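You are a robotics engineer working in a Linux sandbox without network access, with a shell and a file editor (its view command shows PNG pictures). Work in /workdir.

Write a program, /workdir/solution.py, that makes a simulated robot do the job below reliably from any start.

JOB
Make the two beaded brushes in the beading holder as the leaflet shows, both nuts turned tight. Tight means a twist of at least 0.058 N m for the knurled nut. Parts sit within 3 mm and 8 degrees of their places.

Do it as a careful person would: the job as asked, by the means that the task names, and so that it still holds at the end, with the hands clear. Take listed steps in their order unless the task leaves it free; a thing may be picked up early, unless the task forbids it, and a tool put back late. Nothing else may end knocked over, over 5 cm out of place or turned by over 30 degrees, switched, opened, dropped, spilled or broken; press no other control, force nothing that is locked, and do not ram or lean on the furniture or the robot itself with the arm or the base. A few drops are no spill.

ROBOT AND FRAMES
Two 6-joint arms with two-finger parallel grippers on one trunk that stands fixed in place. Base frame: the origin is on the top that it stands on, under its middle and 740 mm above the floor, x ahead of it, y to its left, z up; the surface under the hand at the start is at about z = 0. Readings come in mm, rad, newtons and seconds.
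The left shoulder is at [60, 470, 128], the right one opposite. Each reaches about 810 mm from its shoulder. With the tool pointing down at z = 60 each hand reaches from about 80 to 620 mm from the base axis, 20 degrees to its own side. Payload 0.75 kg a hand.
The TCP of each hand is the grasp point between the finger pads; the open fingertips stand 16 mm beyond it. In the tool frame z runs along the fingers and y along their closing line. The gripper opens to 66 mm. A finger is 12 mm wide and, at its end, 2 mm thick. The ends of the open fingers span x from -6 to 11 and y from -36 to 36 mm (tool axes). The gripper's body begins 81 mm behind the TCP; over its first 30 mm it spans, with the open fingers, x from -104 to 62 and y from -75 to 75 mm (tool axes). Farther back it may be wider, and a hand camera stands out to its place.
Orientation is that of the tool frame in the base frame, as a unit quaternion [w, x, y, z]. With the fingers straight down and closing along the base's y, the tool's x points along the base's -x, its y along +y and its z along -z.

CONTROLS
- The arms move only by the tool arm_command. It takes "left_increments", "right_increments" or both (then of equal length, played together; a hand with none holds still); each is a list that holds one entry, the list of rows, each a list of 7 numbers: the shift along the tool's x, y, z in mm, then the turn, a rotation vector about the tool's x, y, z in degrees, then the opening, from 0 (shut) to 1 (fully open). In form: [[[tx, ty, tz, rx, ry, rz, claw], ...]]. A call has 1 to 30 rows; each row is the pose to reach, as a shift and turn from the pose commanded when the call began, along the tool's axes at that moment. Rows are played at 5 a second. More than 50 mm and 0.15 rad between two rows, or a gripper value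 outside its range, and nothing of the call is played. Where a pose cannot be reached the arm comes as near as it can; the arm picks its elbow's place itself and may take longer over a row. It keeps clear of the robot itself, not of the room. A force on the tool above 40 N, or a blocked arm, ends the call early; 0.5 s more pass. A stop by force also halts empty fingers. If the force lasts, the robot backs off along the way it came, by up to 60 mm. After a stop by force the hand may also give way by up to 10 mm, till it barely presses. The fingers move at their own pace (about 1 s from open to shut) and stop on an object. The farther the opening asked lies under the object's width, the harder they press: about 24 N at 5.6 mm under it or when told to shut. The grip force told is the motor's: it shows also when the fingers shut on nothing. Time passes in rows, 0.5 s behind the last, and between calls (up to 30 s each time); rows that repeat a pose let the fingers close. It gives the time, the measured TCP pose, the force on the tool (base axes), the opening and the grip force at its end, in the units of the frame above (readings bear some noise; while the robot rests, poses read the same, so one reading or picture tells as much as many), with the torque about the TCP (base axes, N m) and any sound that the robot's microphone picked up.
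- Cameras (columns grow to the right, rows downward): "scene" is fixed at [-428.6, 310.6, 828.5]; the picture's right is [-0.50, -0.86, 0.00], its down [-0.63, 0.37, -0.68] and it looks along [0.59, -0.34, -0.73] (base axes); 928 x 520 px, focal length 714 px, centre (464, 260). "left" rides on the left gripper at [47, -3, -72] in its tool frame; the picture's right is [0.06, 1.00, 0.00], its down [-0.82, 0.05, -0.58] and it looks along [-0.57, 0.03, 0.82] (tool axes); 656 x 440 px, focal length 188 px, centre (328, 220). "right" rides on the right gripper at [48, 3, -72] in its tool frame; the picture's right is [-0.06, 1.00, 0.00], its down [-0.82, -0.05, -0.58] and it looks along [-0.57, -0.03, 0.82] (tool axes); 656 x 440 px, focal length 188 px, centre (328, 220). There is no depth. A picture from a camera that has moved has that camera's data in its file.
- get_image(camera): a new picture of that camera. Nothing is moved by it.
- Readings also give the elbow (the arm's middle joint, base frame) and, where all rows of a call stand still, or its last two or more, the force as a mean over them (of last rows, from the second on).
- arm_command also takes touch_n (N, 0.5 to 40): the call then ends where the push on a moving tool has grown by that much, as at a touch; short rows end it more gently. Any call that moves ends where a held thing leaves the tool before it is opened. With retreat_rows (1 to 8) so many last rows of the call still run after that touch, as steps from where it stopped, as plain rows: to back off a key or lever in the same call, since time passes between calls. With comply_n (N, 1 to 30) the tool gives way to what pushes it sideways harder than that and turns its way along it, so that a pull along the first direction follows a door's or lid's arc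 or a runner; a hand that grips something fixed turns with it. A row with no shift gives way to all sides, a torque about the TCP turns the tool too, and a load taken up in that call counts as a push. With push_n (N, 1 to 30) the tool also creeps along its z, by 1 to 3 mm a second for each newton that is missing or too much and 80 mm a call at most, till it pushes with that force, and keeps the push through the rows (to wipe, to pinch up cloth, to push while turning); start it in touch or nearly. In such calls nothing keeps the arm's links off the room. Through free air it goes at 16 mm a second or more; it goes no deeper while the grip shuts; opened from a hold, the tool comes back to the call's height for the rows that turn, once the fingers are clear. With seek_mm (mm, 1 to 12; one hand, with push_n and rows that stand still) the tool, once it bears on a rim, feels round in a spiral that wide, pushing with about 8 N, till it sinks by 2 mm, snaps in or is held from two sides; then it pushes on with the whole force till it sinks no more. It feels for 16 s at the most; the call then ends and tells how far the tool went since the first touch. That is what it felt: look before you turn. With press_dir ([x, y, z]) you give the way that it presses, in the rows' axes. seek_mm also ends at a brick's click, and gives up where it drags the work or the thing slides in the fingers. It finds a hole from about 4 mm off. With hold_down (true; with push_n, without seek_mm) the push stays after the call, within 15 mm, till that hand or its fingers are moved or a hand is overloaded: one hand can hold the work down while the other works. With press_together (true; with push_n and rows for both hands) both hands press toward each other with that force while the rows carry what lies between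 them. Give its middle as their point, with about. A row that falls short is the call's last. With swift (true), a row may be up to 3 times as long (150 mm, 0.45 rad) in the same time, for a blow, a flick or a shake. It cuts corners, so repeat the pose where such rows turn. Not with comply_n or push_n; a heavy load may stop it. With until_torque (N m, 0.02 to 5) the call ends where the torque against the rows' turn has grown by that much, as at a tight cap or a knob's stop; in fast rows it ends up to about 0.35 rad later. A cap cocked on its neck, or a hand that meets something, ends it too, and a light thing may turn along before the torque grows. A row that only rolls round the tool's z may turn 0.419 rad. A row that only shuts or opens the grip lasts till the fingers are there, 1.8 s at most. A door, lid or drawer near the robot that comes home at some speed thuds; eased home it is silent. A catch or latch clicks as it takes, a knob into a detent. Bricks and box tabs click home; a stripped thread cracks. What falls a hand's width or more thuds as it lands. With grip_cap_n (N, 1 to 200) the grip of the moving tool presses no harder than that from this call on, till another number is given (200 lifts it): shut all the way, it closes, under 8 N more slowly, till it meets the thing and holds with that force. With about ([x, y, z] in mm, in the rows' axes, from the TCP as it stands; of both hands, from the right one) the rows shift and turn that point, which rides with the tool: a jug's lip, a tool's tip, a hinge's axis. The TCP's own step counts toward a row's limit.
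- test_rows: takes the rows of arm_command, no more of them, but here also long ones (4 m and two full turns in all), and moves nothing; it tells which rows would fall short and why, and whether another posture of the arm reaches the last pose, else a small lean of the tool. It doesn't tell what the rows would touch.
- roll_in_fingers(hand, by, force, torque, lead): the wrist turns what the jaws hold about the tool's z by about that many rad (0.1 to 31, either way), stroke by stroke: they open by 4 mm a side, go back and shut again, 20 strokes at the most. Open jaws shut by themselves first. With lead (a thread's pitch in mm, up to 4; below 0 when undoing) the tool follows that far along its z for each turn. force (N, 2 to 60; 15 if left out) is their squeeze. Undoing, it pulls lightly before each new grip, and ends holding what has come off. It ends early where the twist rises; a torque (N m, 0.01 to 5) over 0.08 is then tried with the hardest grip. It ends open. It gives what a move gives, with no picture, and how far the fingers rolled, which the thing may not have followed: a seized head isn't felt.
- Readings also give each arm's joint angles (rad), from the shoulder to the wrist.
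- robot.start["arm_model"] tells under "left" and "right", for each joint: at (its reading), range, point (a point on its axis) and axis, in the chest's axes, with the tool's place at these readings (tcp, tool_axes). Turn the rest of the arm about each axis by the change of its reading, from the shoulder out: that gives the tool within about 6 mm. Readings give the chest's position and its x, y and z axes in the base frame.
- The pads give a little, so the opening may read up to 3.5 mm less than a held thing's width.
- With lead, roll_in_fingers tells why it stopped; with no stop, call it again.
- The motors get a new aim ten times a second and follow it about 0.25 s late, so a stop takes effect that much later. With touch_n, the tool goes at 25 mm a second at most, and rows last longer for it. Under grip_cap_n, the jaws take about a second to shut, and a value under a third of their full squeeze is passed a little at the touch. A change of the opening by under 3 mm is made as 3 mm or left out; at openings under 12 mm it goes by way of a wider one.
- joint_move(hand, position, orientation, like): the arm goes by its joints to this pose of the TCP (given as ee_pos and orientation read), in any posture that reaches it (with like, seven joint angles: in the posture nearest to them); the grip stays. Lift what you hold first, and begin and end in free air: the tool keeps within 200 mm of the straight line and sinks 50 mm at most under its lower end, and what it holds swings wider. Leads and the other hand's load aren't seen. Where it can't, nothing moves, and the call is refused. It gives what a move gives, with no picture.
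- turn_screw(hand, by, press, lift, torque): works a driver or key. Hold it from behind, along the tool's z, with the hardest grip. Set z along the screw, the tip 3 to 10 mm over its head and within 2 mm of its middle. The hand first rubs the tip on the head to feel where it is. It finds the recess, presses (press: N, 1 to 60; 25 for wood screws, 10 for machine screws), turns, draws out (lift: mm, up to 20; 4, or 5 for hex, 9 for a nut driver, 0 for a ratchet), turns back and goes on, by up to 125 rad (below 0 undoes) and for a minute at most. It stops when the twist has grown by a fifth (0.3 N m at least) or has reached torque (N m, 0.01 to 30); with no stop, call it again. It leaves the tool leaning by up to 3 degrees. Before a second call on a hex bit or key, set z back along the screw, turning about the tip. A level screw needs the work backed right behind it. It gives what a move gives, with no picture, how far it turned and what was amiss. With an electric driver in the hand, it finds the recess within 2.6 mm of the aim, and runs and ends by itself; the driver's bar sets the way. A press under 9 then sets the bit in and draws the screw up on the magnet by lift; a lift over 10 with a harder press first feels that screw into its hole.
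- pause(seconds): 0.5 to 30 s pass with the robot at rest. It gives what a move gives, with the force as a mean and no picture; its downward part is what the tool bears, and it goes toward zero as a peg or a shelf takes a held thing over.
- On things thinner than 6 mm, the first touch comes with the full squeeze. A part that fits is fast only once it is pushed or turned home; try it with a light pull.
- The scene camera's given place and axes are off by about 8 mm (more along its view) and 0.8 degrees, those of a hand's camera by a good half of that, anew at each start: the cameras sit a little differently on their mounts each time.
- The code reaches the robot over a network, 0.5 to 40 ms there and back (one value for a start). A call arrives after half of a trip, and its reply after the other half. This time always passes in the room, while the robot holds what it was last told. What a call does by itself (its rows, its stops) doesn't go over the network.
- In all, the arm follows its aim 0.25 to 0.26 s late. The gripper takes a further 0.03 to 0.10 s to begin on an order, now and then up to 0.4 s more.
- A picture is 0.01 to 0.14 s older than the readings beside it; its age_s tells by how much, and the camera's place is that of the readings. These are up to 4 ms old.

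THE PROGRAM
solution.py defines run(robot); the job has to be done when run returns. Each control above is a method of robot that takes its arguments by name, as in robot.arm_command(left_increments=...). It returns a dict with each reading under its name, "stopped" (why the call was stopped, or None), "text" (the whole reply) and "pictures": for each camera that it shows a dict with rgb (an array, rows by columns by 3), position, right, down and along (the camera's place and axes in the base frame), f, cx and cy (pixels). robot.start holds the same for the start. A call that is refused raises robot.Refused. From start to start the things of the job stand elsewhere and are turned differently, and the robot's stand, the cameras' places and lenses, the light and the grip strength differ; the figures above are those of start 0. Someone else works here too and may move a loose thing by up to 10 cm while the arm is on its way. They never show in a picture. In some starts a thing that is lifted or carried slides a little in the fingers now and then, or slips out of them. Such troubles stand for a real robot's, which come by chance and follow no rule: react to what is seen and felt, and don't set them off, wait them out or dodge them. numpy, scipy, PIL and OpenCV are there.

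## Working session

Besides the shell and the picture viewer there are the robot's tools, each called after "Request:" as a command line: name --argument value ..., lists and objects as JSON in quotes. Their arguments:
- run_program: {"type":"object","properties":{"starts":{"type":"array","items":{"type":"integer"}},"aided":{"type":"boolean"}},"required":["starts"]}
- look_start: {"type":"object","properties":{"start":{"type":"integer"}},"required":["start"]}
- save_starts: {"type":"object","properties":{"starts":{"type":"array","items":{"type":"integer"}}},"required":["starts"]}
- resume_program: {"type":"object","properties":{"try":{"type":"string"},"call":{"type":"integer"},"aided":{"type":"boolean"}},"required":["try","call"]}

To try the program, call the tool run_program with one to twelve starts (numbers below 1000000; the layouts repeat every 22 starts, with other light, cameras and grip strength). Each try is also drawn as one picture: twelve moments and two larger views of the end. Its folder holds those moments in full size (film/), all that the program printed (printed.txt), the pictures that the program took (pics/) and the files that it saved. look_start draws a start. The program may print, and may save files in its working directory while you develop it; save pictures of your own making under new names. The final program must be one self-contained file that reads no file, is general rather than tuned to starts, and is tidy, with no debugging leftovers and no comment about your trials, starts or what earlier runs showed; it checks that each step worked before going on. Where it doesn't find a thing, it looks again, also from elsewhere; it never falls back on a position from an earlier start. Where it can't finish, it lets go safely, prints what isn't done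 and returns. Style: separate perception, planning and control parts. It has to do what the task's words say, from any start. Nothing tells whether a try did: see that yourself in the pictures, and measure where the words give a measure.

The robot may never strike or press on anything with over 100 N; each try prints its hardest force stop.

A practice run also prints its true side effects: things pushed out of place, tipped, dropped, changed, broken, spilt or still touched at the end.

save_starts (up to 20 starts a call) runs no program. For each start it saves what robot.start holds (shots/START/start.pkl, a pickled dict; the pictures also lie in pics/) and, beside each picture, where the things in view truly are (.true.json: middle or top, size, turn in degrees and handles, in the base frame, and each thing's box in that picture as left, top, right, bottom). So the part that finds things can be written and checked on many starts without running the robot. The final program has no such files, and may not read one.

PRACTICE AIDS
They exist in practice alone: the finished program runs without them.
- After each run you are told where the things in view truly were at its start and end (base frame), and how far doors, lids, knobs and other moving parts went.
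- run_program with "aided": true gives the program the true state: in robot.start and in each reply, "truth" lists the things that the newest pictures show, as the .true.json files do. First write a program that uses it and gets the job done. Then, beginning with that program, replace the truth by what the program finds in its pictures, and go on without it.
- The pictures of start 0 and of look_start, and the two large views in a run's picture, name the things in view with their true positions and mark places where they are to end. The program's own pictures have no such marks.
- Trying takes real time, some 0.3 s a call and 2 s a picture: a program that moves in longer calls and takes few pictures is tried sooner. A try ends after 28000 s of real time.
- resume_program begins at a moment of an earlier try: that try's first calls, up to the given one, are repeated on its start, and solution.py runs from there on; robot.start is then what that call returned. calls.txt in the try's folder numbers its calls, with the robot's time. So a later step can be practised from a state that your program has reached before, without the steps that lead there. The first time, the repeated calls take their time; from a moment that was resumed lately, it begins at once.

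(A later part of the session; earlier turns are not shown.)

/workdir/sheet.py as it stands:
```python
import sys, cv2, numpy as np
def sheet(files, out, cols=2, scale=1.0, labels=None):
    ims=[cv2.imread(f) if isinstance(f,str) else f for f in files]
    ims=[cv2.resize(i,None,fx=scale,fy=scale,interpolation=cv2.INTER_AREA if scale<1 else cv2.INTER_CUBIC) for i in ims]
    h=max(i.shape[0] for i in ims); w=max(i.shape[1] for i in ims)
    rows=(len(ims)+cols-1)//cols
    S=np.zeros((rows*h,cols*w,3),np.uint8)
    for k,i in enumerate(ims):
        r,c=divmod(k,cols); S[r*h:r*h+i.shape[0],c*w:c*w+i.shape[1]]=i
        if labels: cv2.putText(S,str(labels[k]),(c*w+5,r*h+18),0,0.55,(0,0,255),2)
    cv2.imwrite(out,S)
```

View /workdir/v/s1.png

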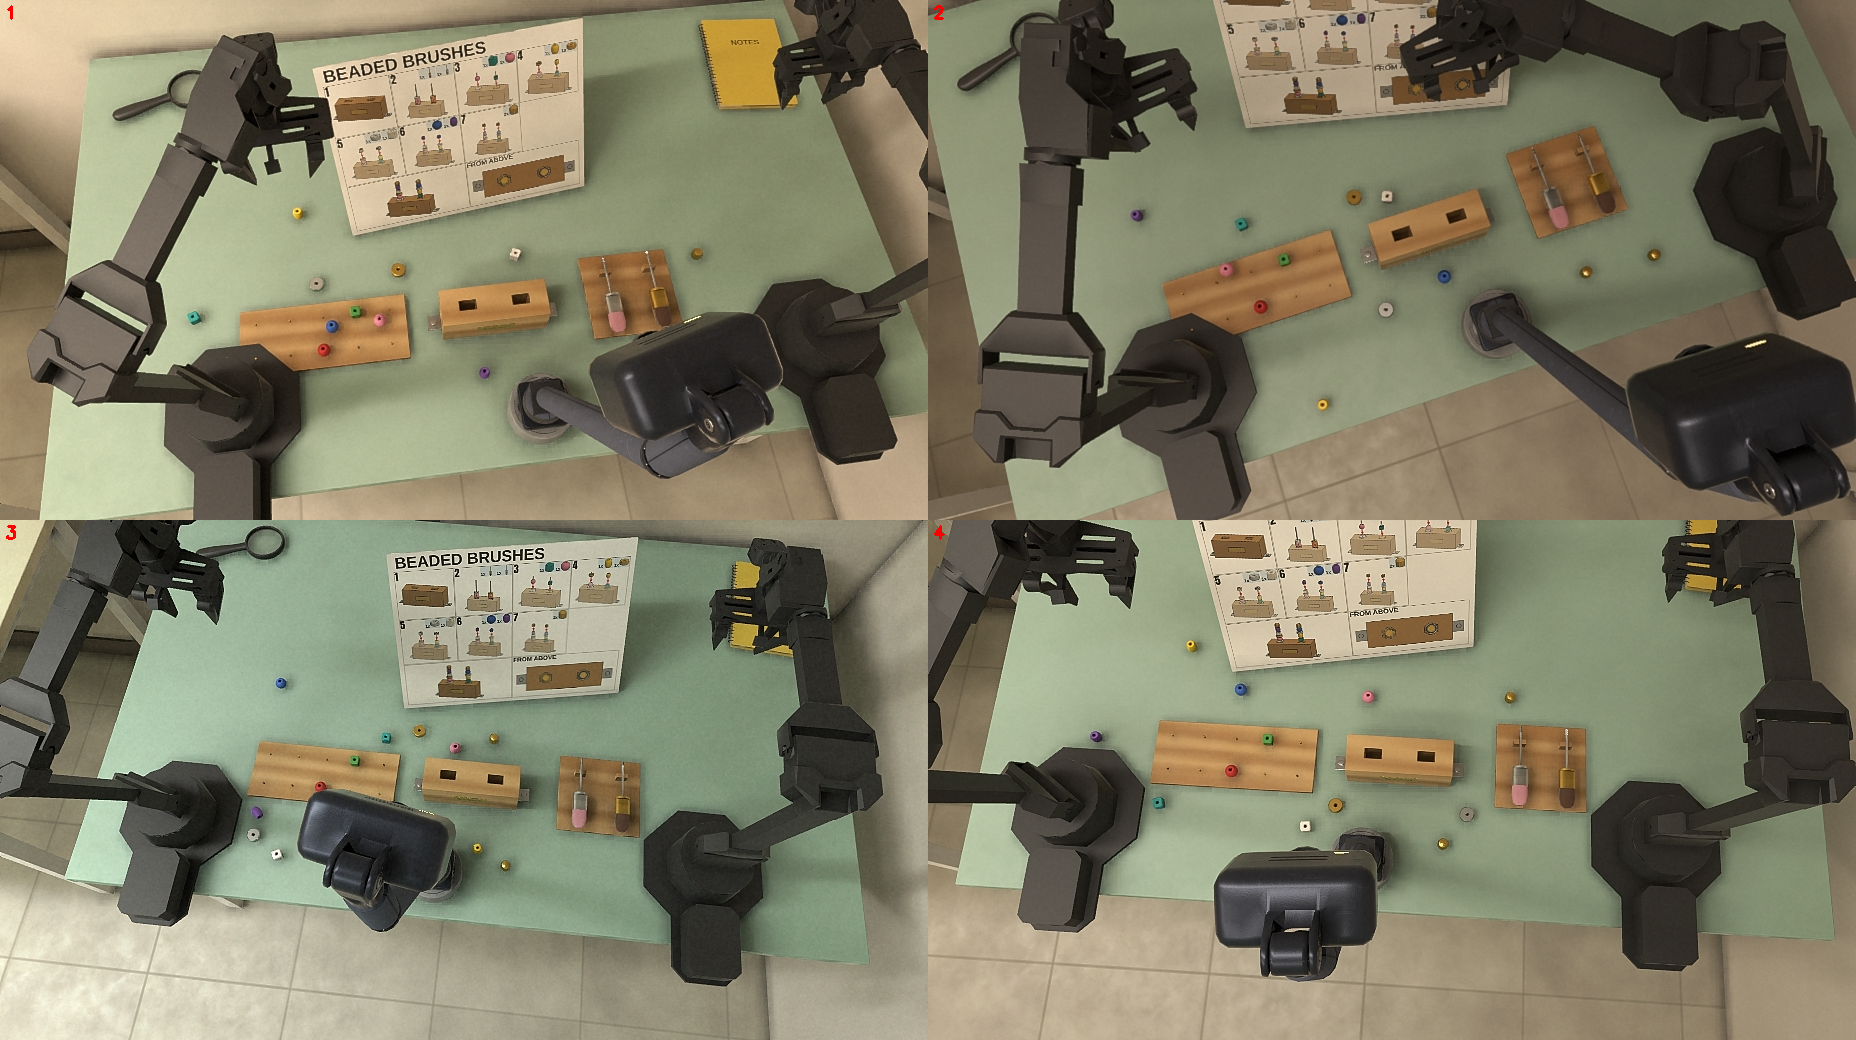

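```bash
cd /workdir; python3 -c "
from sheet import *
L=list(range(5,14))
sheet([f'shots/{i}/pics/000_scene.png' for i in L],f'v/s5.png',3,0.7,L)
L=list(range(14,23))
sheet([f'shots/{i}/pics/000_scene.png' for i in L],f'v/s9.png',3,0.7,L)
"
python3 -c "
import pickle, numpy as np
np.set_printoptions(precision=2,suppress=True)
for i in list(range(26))+[44,45]:
    s=pickle.load(open(f'shots/{i}/start.pkl','rb'))
    p=s['pictures']
    print(i,s['left_ee_pos'],s['left_orientation'],s['right_ee_pos'],s['right_orientation'],p['scene']['position'],p['scene']['f'],p['left']['f'],p['right']['f'],p['scene']['rgb'].shape,p['left']['rgb'].shape)
"
```

```text
0 [319.4, 154.1, 239.1] [-0.003, 0.001, 1.0, 0.005] [326.9, -136.2, 239.1] [-0.003, 0.0, 1.0, -0.004] [-428.6  310.6  828.5] 714.3 187.7 187.7 (520, 928, 3) (440, 656, 3)
1 [271.5, 318.9, 338.1] [-0.003, -0.001, 1.0, 0.003] [395.8, -469.4, 205.1] [-0.004, 0.001, 1.0, 0.001] [-234.   168.3 1113.4] 714.3 187.7 187.7 (520, 928, 3) (440, 656, 3)
2 [319.8, 343.0, 306.0] [-0.004, 0.0, 1.0, 0.002] [289.1, -24.3, 237.9] [-0.003, 0.0, 1.0, -0.006] [ -55.7  177.8 1083. ] 714.3 187.7 187.7 (520, 928, 3) (440, 656, 3)
3 [300.5, 393.8, 303.1] [-0.003, 0.001, 1.0, 0.0] [395.8, -470.4, 204.2] [-0.005, -0.002, 1.0, -0.001] [-247.7  -74.5 1113. ] 642.1 187.7 187.7 (520, 928, 3) (440, 656, 3)
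4 [257.4, 329.9, 366.1] [-0.003, -0.001, 1.0, 0.002] [396.1, -470.1, 204.9] [-0.004, -0.003, 1.0, -0.001] [-166.9  -65.8 1151.2] 714.3 187.7 187.7 (520, 928, 3) (440, 656, 3)
5 [311.5, 170.0, 239.6] [-0.003, 0.0, 1.0, 0.004] [349.5, -58.7, 237.9] [-0.004, 0.0, 1.0, -0.005] [-304.8 -609.   704.6] 714.3 187.7 187.7 (520, 928, 3) (440, 656, 3)
6 [253.4, 391.4, 359.8] [-0.003, 0.0, 1.0, 0.002] [396.0, -469.8, 204.1] [-0.005, -0.003, 1.0, -0.001] [-153.9 -711.7  855.1] 714.3 187.7 187.7 (520, 928, 3) (440, 656, 3)
7 [345.9, 235.4, 240.1] [-0.004, 0.0, 1.0, 0.004] [337.9, -107.6, 238.4] [-0.003, 0.0, 1.0, -0.005] [-110.9  -62.2 1021.4] 714.3 187.7 187.7 (520, 928, 3) (440, 656, 3)
8 [326.1, 262.9, 239.8] [-0.004, 0.001, 1.0, 0.003] [290.0, -16.0, 237.3] [-0.004, 0.0, 1.0, -0.007] [-175.3  224.3 1091.5] 714.3 187.7 187.7 (520, 928, 3) (440, 656, 3)
9 [298.3, 191.1, 289.0] [-0.003, 0.002, 1.0, 0.004] [349.5, -61.2, 237.2] [-0.003, 0.001, 1.0, -0.007] [-177.9 -139.5 1061.5] 707.2 187.7 187.7 (520, 928, 3) (440, 656, 3)
10 [404.1, 293.1, 239.7] [-0.005, 0.001, 1.0, 0.003] [289.1, -27.6, 237.7] [-0.003, -0.001, 1.0, -0.006] [-222.4  472.6  894. ] 573.7 187.7 187.7 (520, 928, 3) (440, 656, 3)
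11 [336.8, 109.3, 239.2] [-0.004, 0.002, 1.0, 0.004] [334.4, -115.7, 238.5] [-0.004, 0.0, 1.0, -0.005] [-148.4  -55.9 1069. ] 714.3 187.7 187.7 (520, 928, 3) (440, 656, 3)
12 [311.1, 400.7, 272.6] [-0.003, -0.001, 1.0, 0.0] [395.9, -469.5, 205.1] [-0.004, -0.002, 1.0, 0.0] [-492.9  552.   708.8] 714.3 187.7 187.7 (520, 928, 3) (440, 656, 3)
13 [270.5, 391.4, 298.7] [-0.003, 0.0, 1.0, 0.001] [396.1, -469.4, 204.1] [-0.005, 0.001, 1.0, 0.0] [-469.8  451.8  823.6] 714.3 187.7 187.7 (520, 928, 3) (440, 656, 3)
14 [395.7, 469.5, 204.5] [-0.004, 0.0, 1.0, 0.001] [285.4, -378.2, 338.3] [-0.003, 0.0, 1.0, -0.001] [ 529.7  -80.  1055.6] 649.2 187.7 187.7 (520, 928, 3) (440, 656, 3)
15 [315.4, 161.7, 281.1] [-0.002, 0.0, 1.0, 0.003] [337.9, -107.0, 238.6] [-0.003, 0.0, 1.0, -0.005] [-120.8  490.6  936.5] 617.0 187.7 187.7 (520, 928, 3) (440, 656, 3)
16 [302.6, 358.3, 350.0] [-0.003, 0.0, 1.0, 0.002] [395.7, -469.6, 204.0] [-0.005, -0.001, 1.0, 0.0] [-288.   567.3  824.7] 668.4 187.7 187.7 (520, 928, 3) (440, 656, 3)
17 [277.5, 375.2, 341.7] [-0.004, 0.0, 1.0, 0.003] [395.8, -470.4, 204.2] [-0.005, -0.002, 1.0, -0.001] [-246.4  -47.7 1113.2] 714.3 187.7 187.7 (520, 928, 3) (440, 656, 3)
18 [362.3, 427.9, 307.7] [-0.004, 0.0, 1.0, 0.002] [395.8, -470.5, 204.8] [-0.004, -0.002, 1.0, -0.001] [-181.6  149.6 1130.9] 712.1 187.7 187.7 (520, 928, 3) (440, 656, 3)
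19 [326.3, 351.3, 287.4] [-0.003, 0.0, 1.0, 0.002] [396.0, -469.9, 204.7] [-0.005, -0.001, 1.0, -0.001] [-135.5 -113.4 1112.7] 714.3 187.7 187.7 (520, 928, 3) (440, 656, 3)
20 [340.7, 311.2, 240.7] [-0.003, 0.001, 1.0, 0.003] [396.3, -470.3, 205.0] [-0.004, 0.001, 1.0, -0.002] [-148.5  -88.  1116.2] 710.4 187.7 187.7 (520, 928, 3) (440, 656, 3)
21 [338.1, 106.9, 238.4] [-0.004, 0.001, 1.0, 0.005] [314.8, -163.5, 270.3] [-0.002, 0.0, 1.0, -0.005] [-453.5 -583.  1170.4] 714.3 187.7 187.7 (520, 928, 3) (440, 656, 3)
22 [327.8, 134.5, 238.9] [-0.003, 0.001, 1.0, 0.005] [275.5, -90.8, 284.5] [-0.003, 0.0, 1.0, -0.005] [-446.2  376.1  771.3] 714.3 187.7 187.7 (520, 928, 3) (440, 656, 3)
23 [300.5, 374.8, 272.3] [-0.003, 0.001, 1.0, 0.001] [396.2, -469.4, 205.0] [-0.003, 0.001, 1.0, 0.001] [-229.9   -5.8 1116.7] 714.3 187.7 187.7 (520, 928, 3) (440, 656, 3)
24 [332.5, 354.7, 311.2] [-0.005, 0.0, 1.0, 0.003] [395.9, -470.5, 204.9] [-0.004, 0.002, 1.0, -0.002] [ -38.2  272.6 1132.2] 714.3 187.7 187.7 (520, 928, 3) (440, 656, 3)
25 [272.4, 317.6, 346.6] [-0.002, 0.001, 1.0, 0.001] [290.0, -8.1, 237.5] [-0.003, -0.001, 1.0, -0.005] [-344.6  346.8  950.8] 633.6 187.7 187.7 (520, 928, 3) (440, 656, 3)
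44 [314.5, 163.7, 239.3] [-0.004, 0.001, 1.0, 0.004] [330.5, -127.1, 239.1] [-0.003, 0.0, 1.0, -0.005] [-316.8  434.4  831. ] 714.3 187.7 187.7 (520, 928, 3) (440, 656, 3)
45 [309.3, 442.4, 360.4] [-0.004, 0.0, 1.0, 0.001] [396.1, -469.5, 205.0] [-0.003, 0.001, 1.0, 0.001] [-148.5   85.7 1152.3] 714.3 187.7 187.7 (520, 928, 3) (440, 656, 3)
```

View /workdir/v/s5.png

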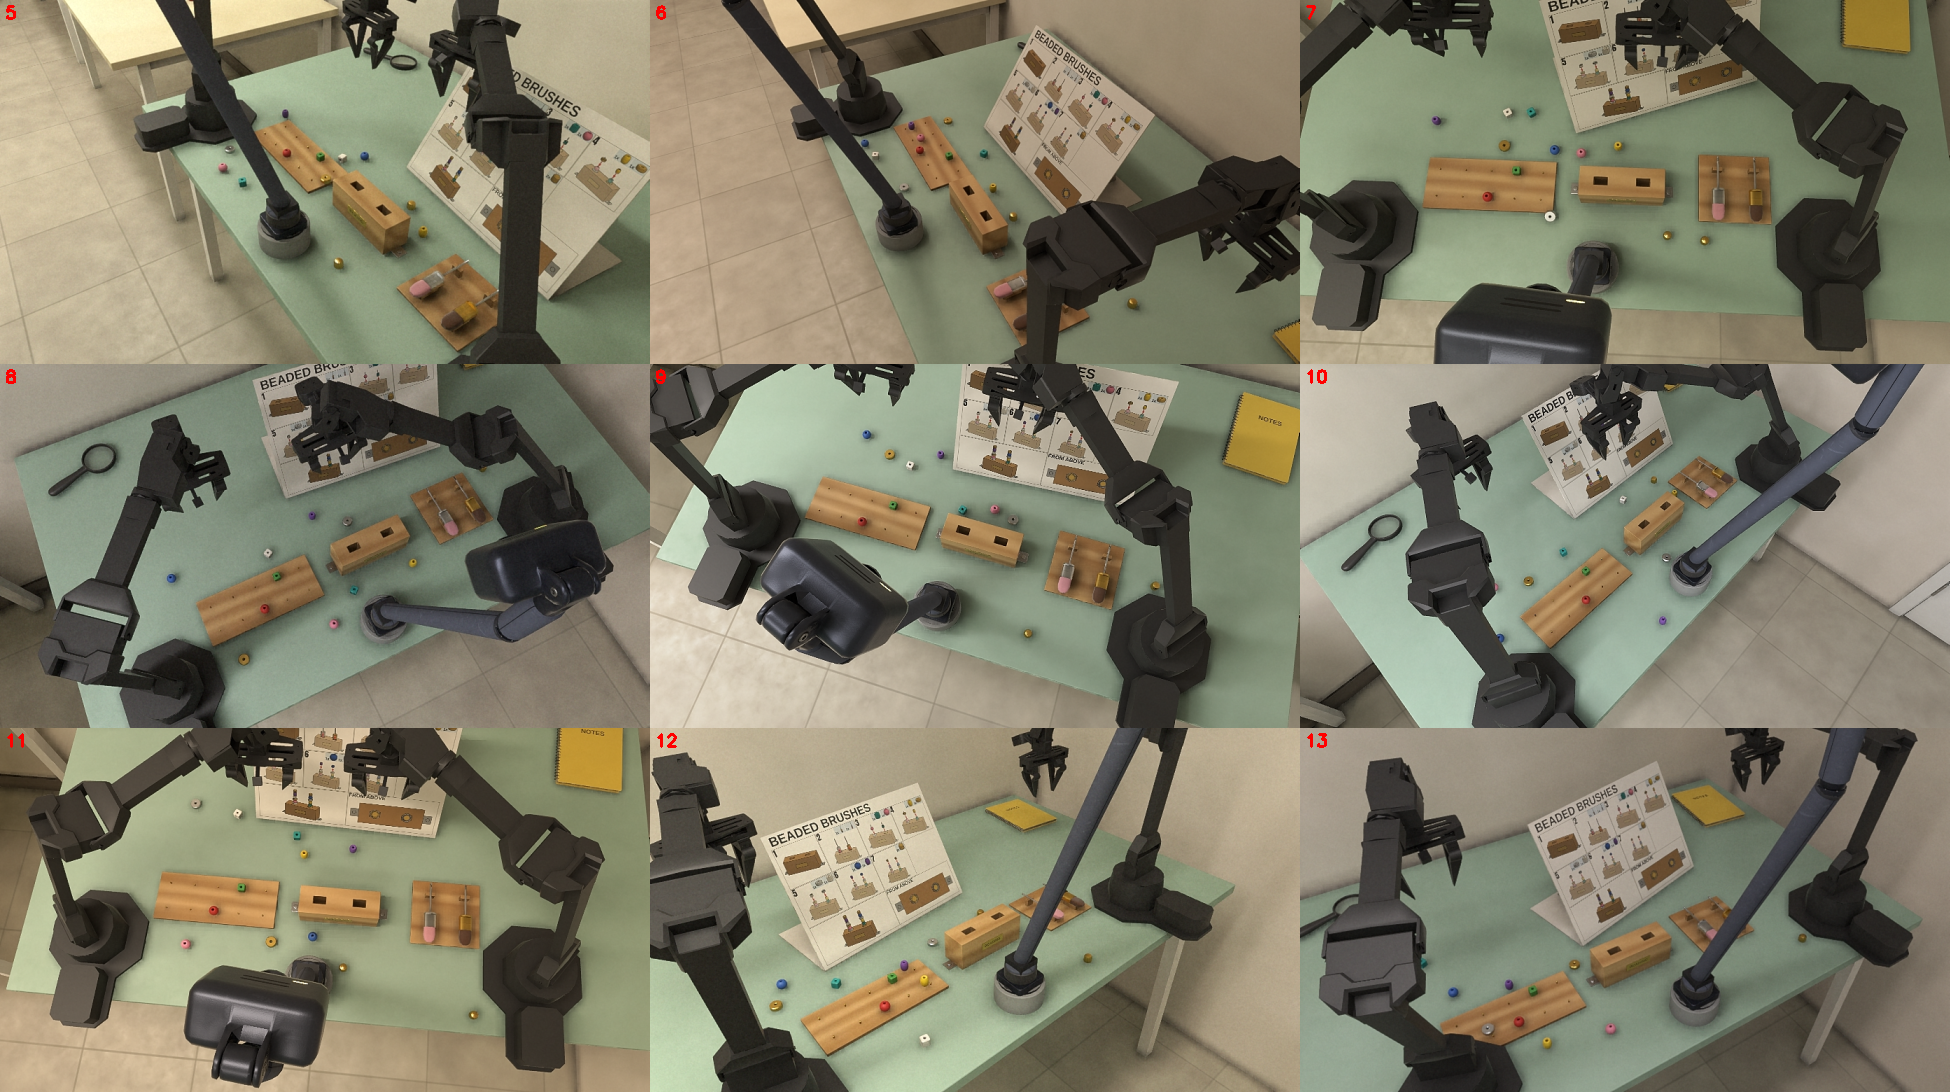

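View /workdir/v/s9.png

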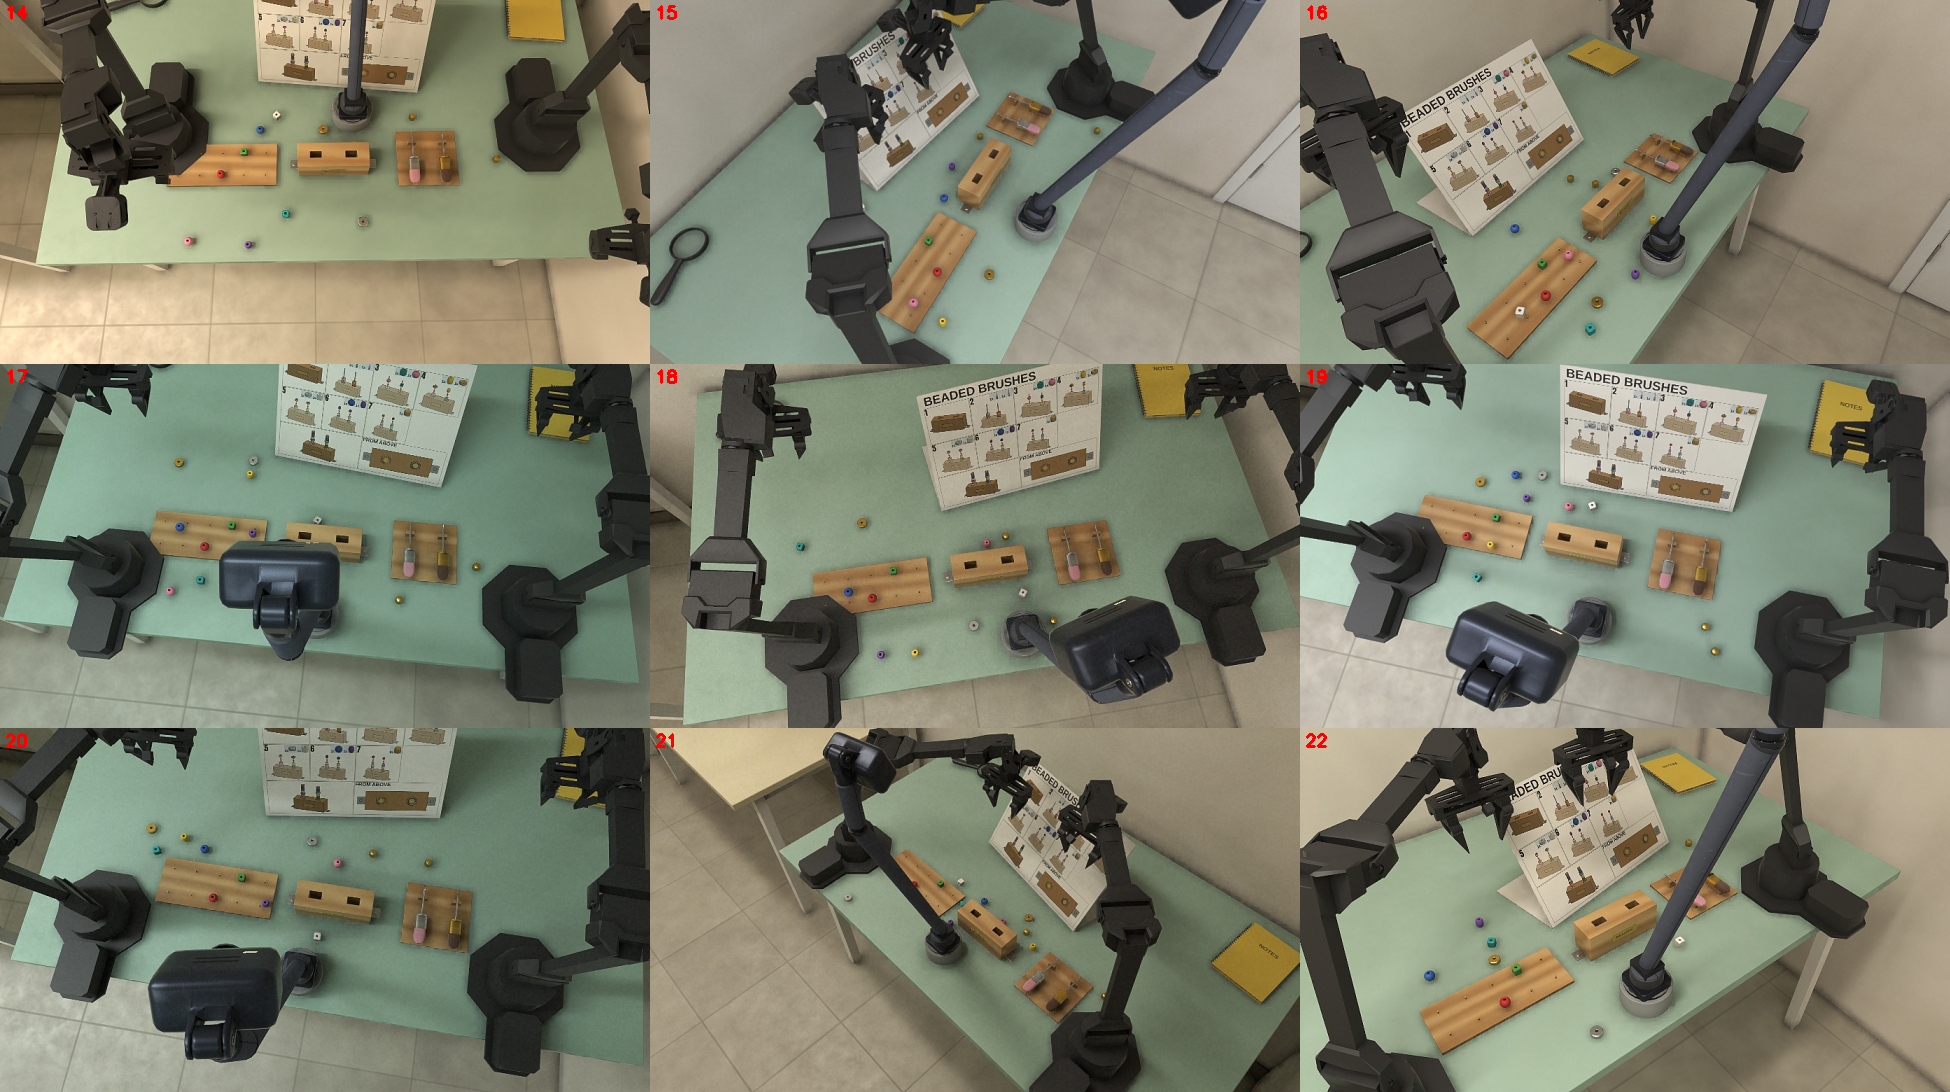

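```bash
cd /workdir; python3 -c "
from sheet import *
a=cv2.imread('shots/3/pics/000_scene.png')[10:200,380:650]
cv2.imwrite('v/a.png',cv2.resize(a,None,fx=5,fy=5,interpolation=cv2.INTER_CUBIC))
a=cv2.imread('shots/0/pics/000_right.png')[40:400,130:656][::-1,::-1]
cv2.imwrite('v/b.png',cv2.resize(a,None,fx=3,fy=3,interpolation=cv2.INTER_CUBIC))
"
```

```text
(no output)
```

View /workdir/v/a.png

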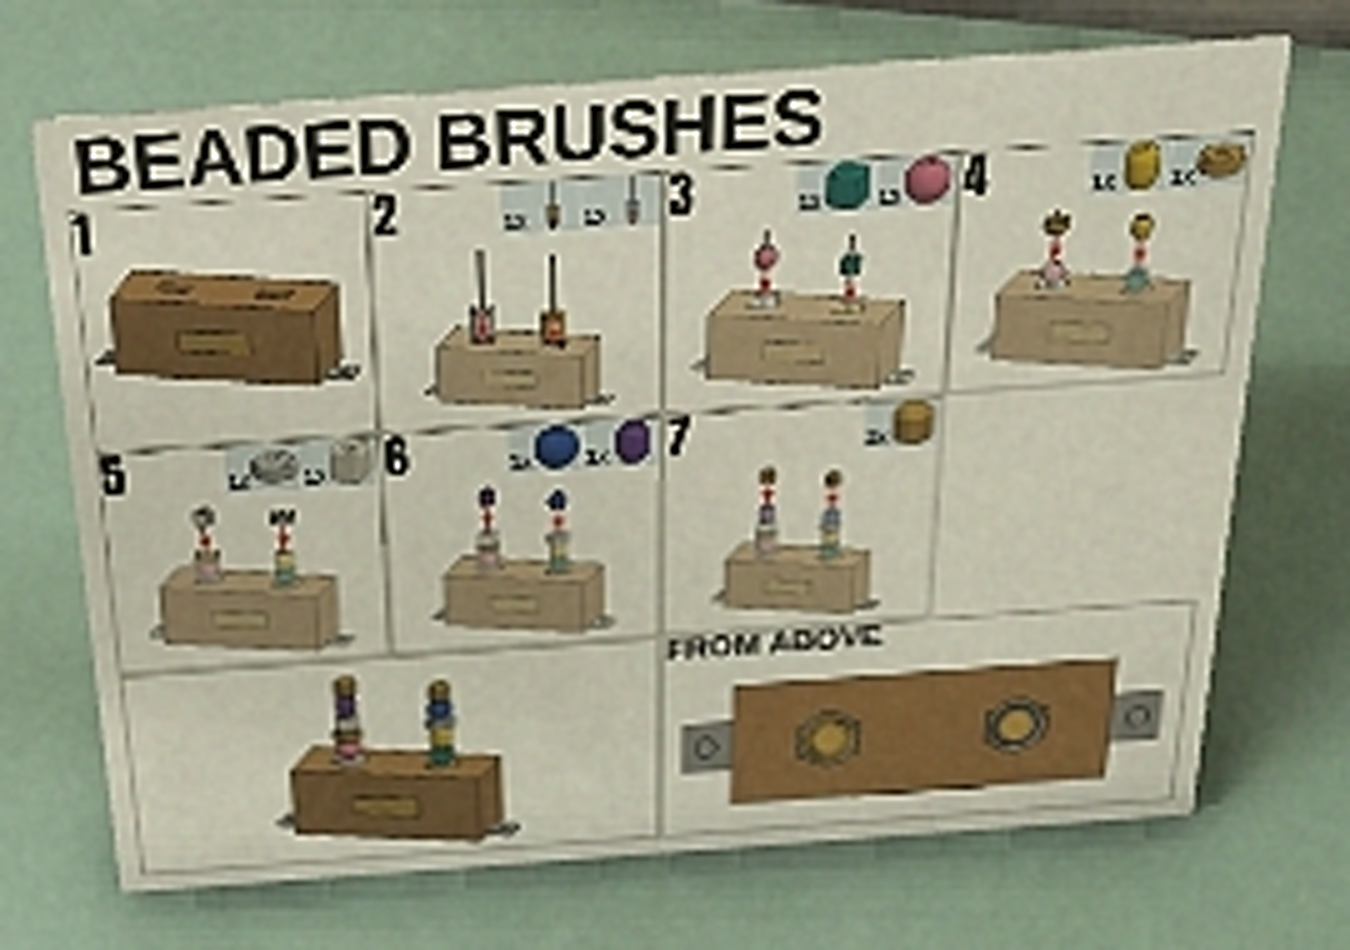

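View /workdir/v/b.png

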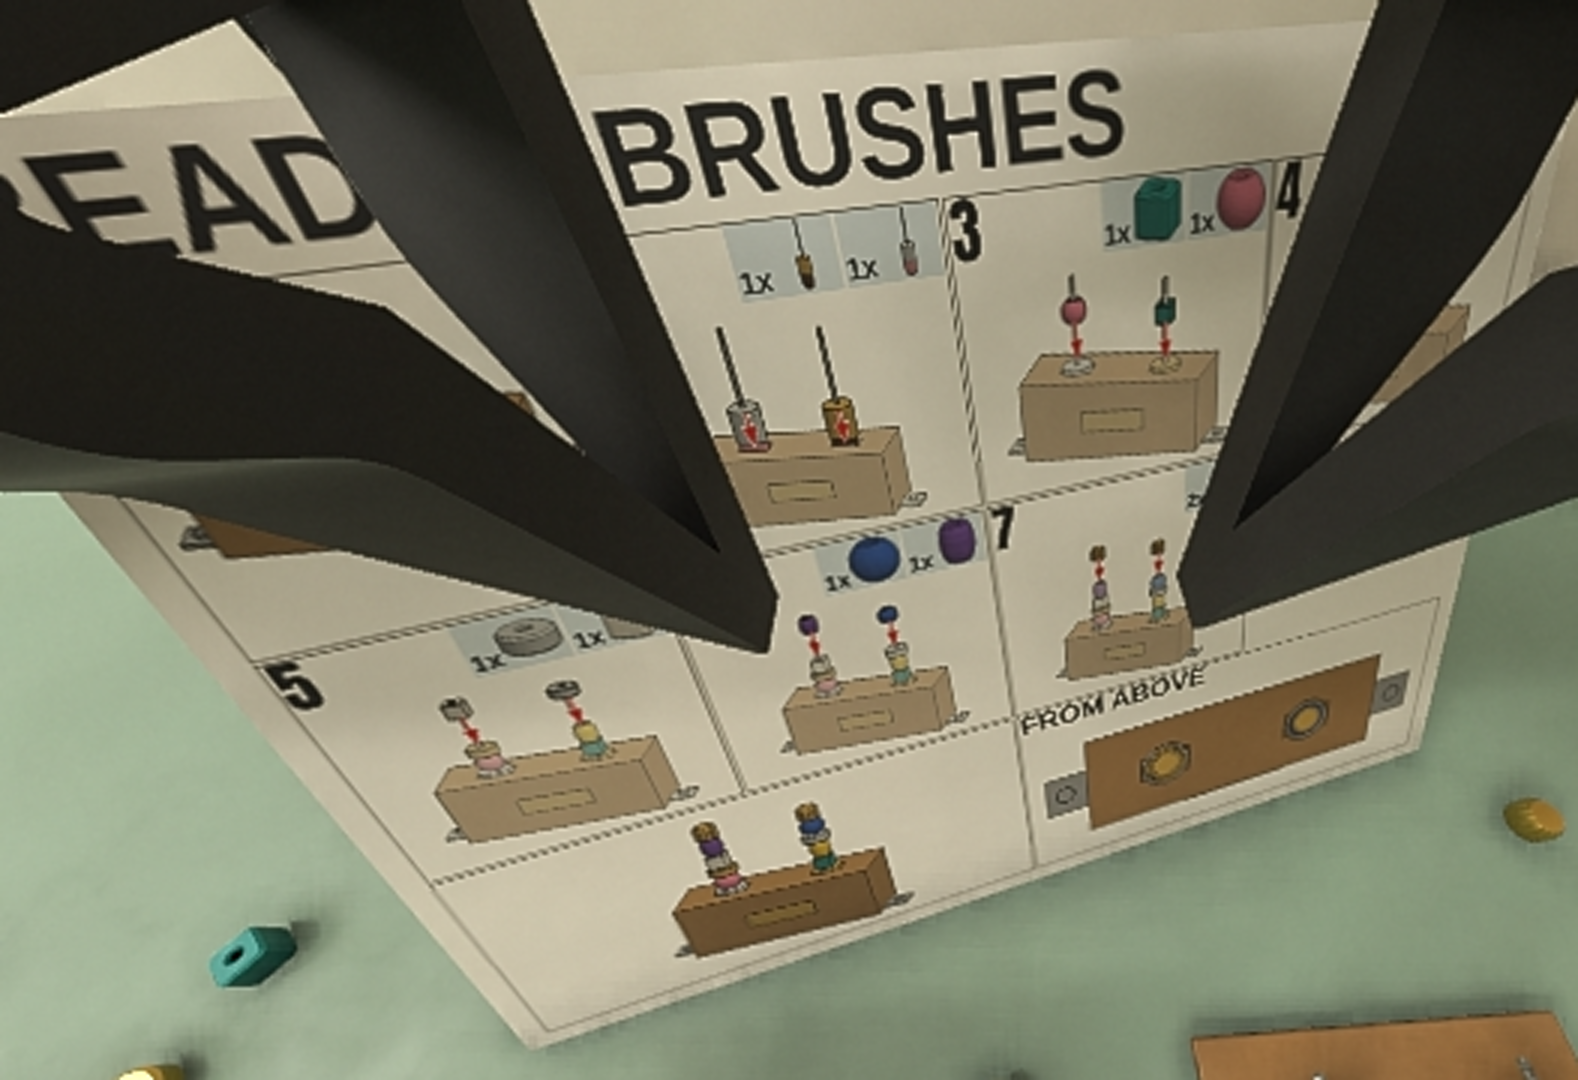

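Request:
look_start --start 4

```text
clock: 0.0
left_ee_pos: [257.4, 329.9, 366.1]
left_orientation: [-0.003, -0.001, 1.0, 0.002]
left_wrist_force: [0.4, -0.4, -0.4]
left_moment: [-0.04, 0.01, -0.03]
left_grip_width: 65.9
left_gripper_force: 0.0
left_joint angles: [0.616, -0.278, 0.0, 1.389, 0.002, 2.039, 0.618]
left_elbow: [40.0, 484.2, 433.0]
right_ee_pos: [396.1, -470.1, 204.9]
right_orientation: [-0.004, -0.003, 1.0, -0.001]
right_wrist_force: [0.1, 0.1, 0.7]
right_moment: [0.02, 0.0, 0.02]
right_grip_width: 65.9
right_gripper_force: 0.0
right_joint angles: [0.002, -0.068, 0.0, 1.728, -0.002, 1.491, -0.005]
right_elbow: [98.9, -470.0, 431.0]
chest position: [0.0, -0.0, 128.1]
chest axes: [[1.0, 0.0, 0.0], [0.0, 1.0, 0.0], [0.0, 0.0, 1.0]]
pictures: runs/003_start4/pics/000_scene.png, runs/003_start4/pics/000_right.png, runs/003_start4/pics/000_left.png
```

View /workdir/runs/003_start4/pics/000_scene.png

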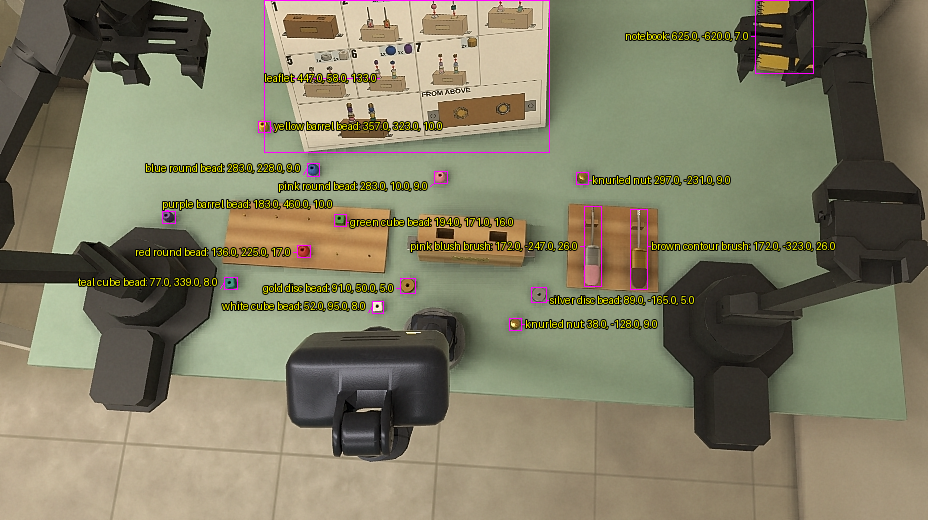

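```bash
cd /workdir; cat > leafs.py <<'E'
import pickle, json, numpy as np, cv2
from sheet import sheet
ims=[];L=[]
for i in list(range(26))+[44,45]:
    s=pickle.load(open(f'shots/{i}/start.pkl','rb'))
    T=[t for c in ('scene','left','right') for t in json.load(open(f'shots/{i}/pics/000_{c}.true.json'))['things'] if t['name']=='leaflet']
    if not T: continue
    t=T[0]; p=s['pictures']['scene']
    c=np.array(t['centre']); a=np.radians(t['yaw']); u=np.array([np.cos(a),np.sin(a),0]); n=np.array([-np.sin(a),np.cos(a),0])
    b=c-n*96; b[2]=0; top=c+n*37; top[2]=265
    P=np.array([top-u*215,top+u*215,b+u*215,b-u*215])-p['position']
    uv=np.stack([P@p['right'],P@p['down']],1)/(P@p['along'])[:,None]*p['f']+[p['cx'],p['cy']]
    H=cv2.getPerspectiveTransform(np.float32([[0,0],[480,0],[480,330],[0,330]]),np.float32(uv))
    ims.append(cv2.warpPerspective(p['rgb'][:,:,::-1],H,(480,330),flags=cv2.WARP_INVERSE_MAP|cv2.INTER_CUBIC));L.append(i)
sheet(ims,'v/a.png',5,0.8,L)
E
python3 leafs.py
```

```text
(no output)
```

View /workdir/v/a.png

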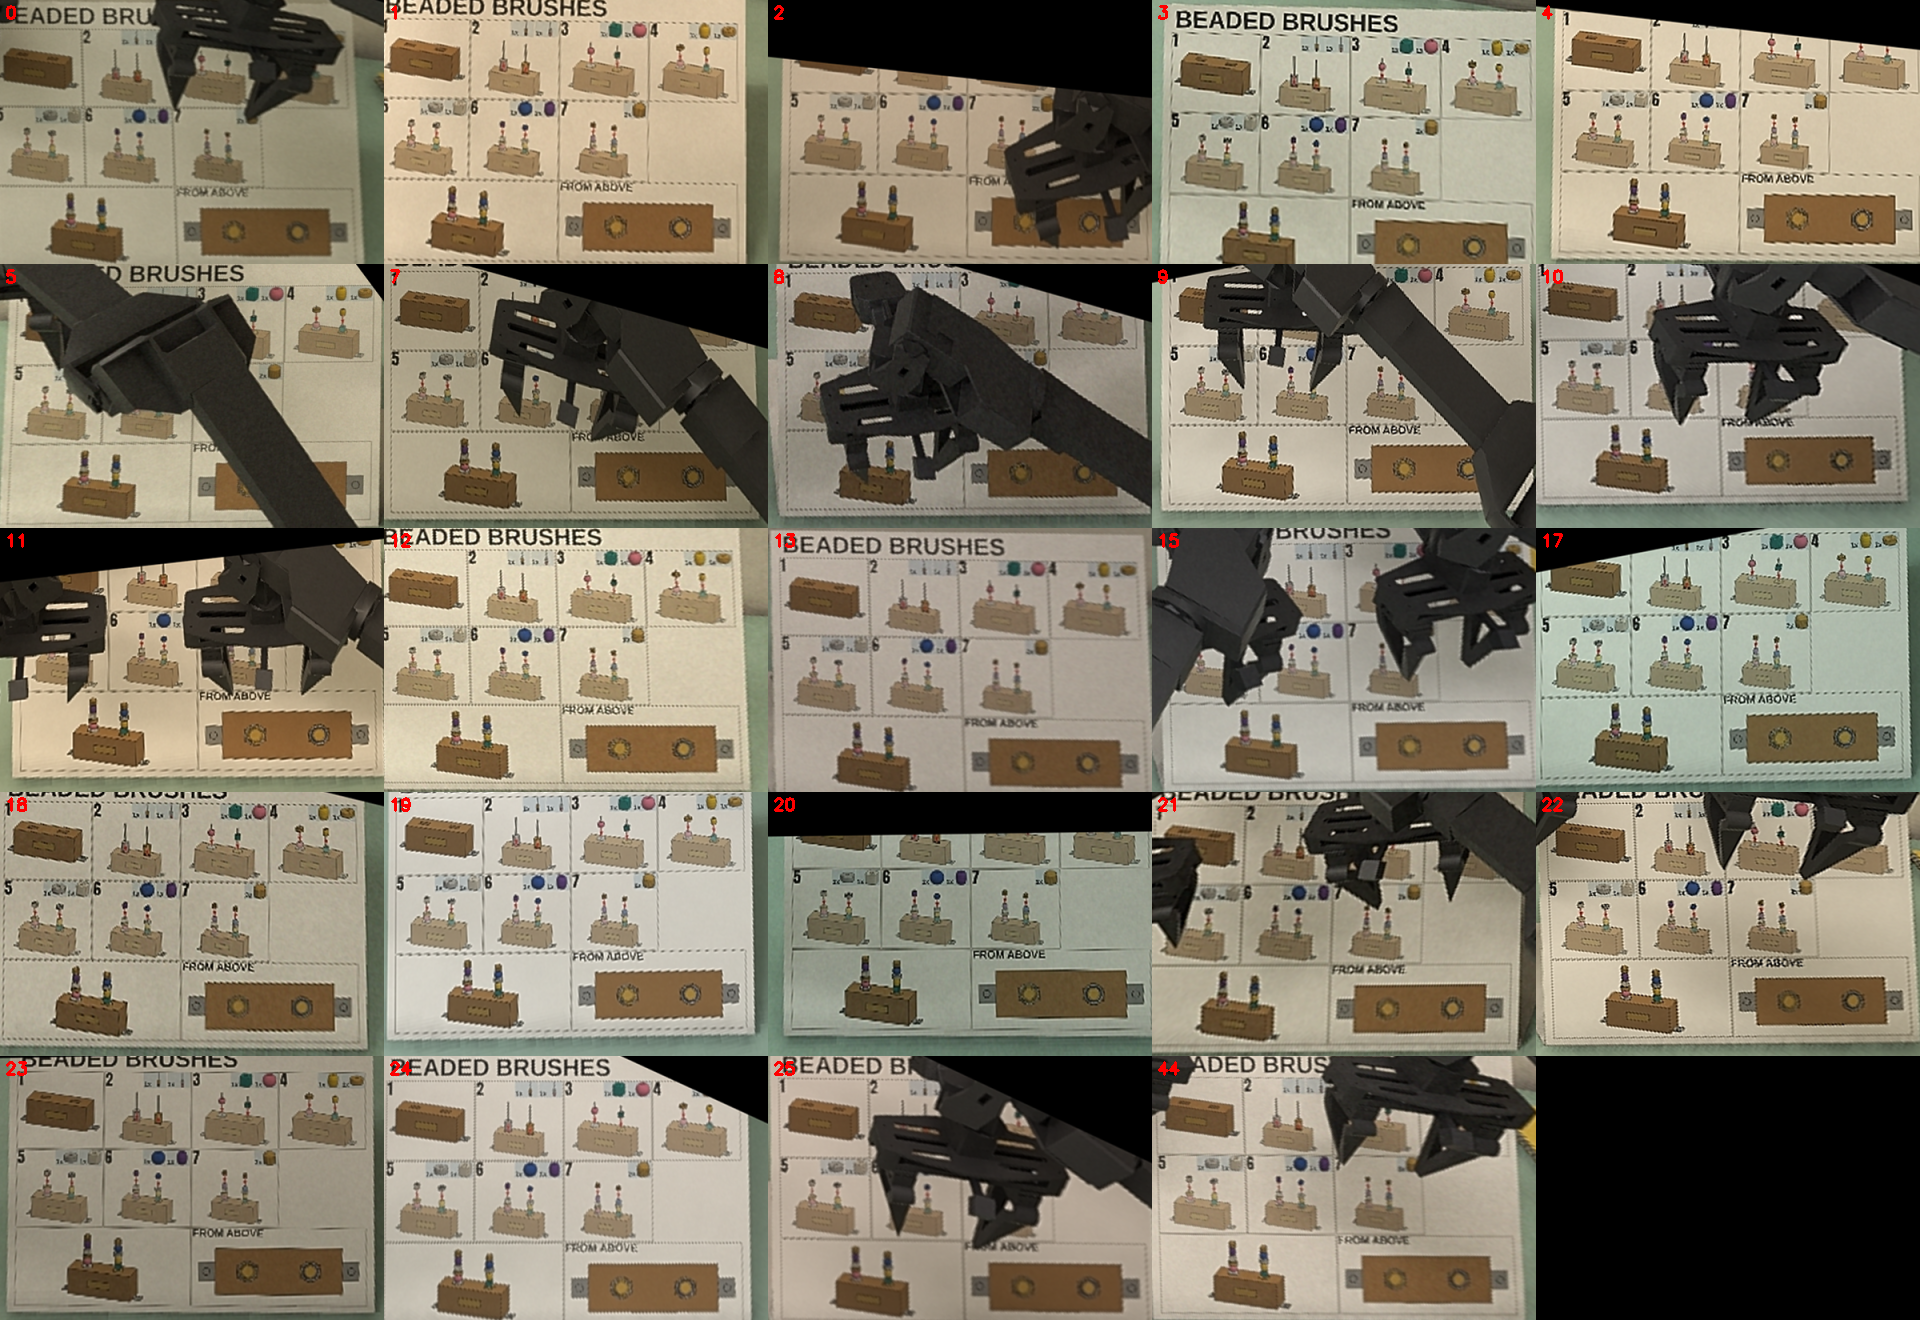

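```bash
cd /workdir; cat > xlib.py <<'E'
import numpy as np, pickle, time, os
from scipy.spatial.transform import Rotation as Rot
def q2R(q): return Rot.from_quat([q[1],q[2],q[3],q[0]]).as_matrix()
def R2q(R):
    q=Rot.from_matrix(R).as_quat(); return [float(q[3]),float(q[0]),float(q[1]),float(q[2])]
def rv(v): return Rot.from_rotvec(v).as_matrix()
def down(yaw=0,pitch=0,roll=0):
    return rv([0,0,np.radians(yaw)])@np.diag([-1.,1,-1])@rv([0,np.radians(pitch),0])@rv([np.radians(roll),0,0])
class X:
    def __init__(s,robot):
        s.r=robot; s.last=robot.start; s.log=[('start',None,robot.start)]
        s.cmd={h:s.pose(h) for h in ('left','right')}; s.claw={'left':1.,'right':1.}
    def pose(s,h): return np.array(s.last[h+'_ee_pos']),q2R(s.last[h+'_orientation'])
    def call(s,name,**k):
        t=time.time(); o=getattr(s.r,name)(**k); dt=time.time()-t
        if 'left_ee_pos' in o: s.last=o
        s.log.append((name,k,o)); s.dt=dt
        if o.get('stopped'): print('STOP',o['stopped'])
        return o
    def rows(s,h,poses,**k):
        p0,R0=s.cmd[h]
        rows=[[*map(float,R0.T@(p-p0)),*map(float,np.degrees(Rot.from_matrix(R0.T@R).as_rotvec())),float(s.claw[h])] for p,R in poses]
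        o=s.call('arm_command',**{h+'_increments':[rows]},**k)
        s.cmd[h]=poses[-1] if not o['stopped'] else s.pose(h)
        return o
    def go(s,h,p,R=None,step=30,hold=1,**k):
        p=np.array(p,float); p0,R0=s.cmd[h]; R=R0 if R is None else R
        w=Rot.from_matrix(R0.T@R).as_rotvec()
        n=int(max(1,np.ceil(np.linalg.norm(p-p0)/step),np.ceil(np.linalg.norm(w)/0.13)))
        P=[(p0+(p-p0)*i/n,R0@rv(w*i/n)) for i in range(1,n+1)]+[(p,R)]*hold
        for i in range(0,len(P),30): o=s.rows(h,P[i:i+30],**k)
        return o
    def pic(s,c): return s.call('get_image',camera=c)
    def save(s,n='log.pkl'): pickle.dump(s.log,open(n,'wb'))
E
cat > exp1.py <<'E'
def run(robot):
    print(os.getcwd(), os.cpu_count(), [a for a in dir(robot) if not a.startswith('_')])
    x=X(robot)
    o=x.go('left',[200,200,260],down(0)); print(x.dt,o['text'],list(o.keys()),list(o['pictures'].keys()))
    o=x.pic('left'); print(x.dt,o['text'],list(o.keys()))
    for p,R in [([200,40,200],down(-90)),([165,40,140],down(-90)),([165,40,100],down(-90)),([165,0,140],down(0)),([165,0,140],down(-45)),([130,100,140],down(-60,20)),([200,40,220],down(0))]:
        o=x.go('left',p,R); print(p,round(x.dt,2),o['clock'],o['left_ee_pos'],o['left_orientation'],o['left_wrist_force'],o['left_joint angles'])
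        x.pic('left')
    x.pic('scene')
    x.go('left',[260,330,300],down(0))
    for p,R in [([200,-285,200],down(0)),([172,-247,100],down(0)),([172,-247,70],down(0)),([172,-285,100],down(90)),([172,-247,70],down(90))]:
        o=x.go('right',p,R); print(p,round(x.dt,2),o['clock'],o['right_ee_pos'],o['right_orientation'],o['right_wrist_force'],o['right_joint angles'])
        x.pic('right')
    x.pic('scene')
    o=x.call('test_rows',right_increments=[[[0,0,-100,0,0,0,1],[-300,0,-100,0,0,0,1],[0,500,0,0,0,0,1]]]); print(x.dt,o)
    x.save()
E
cat xlib.py exp1.py > solution.py
```

```text
(no output)
```

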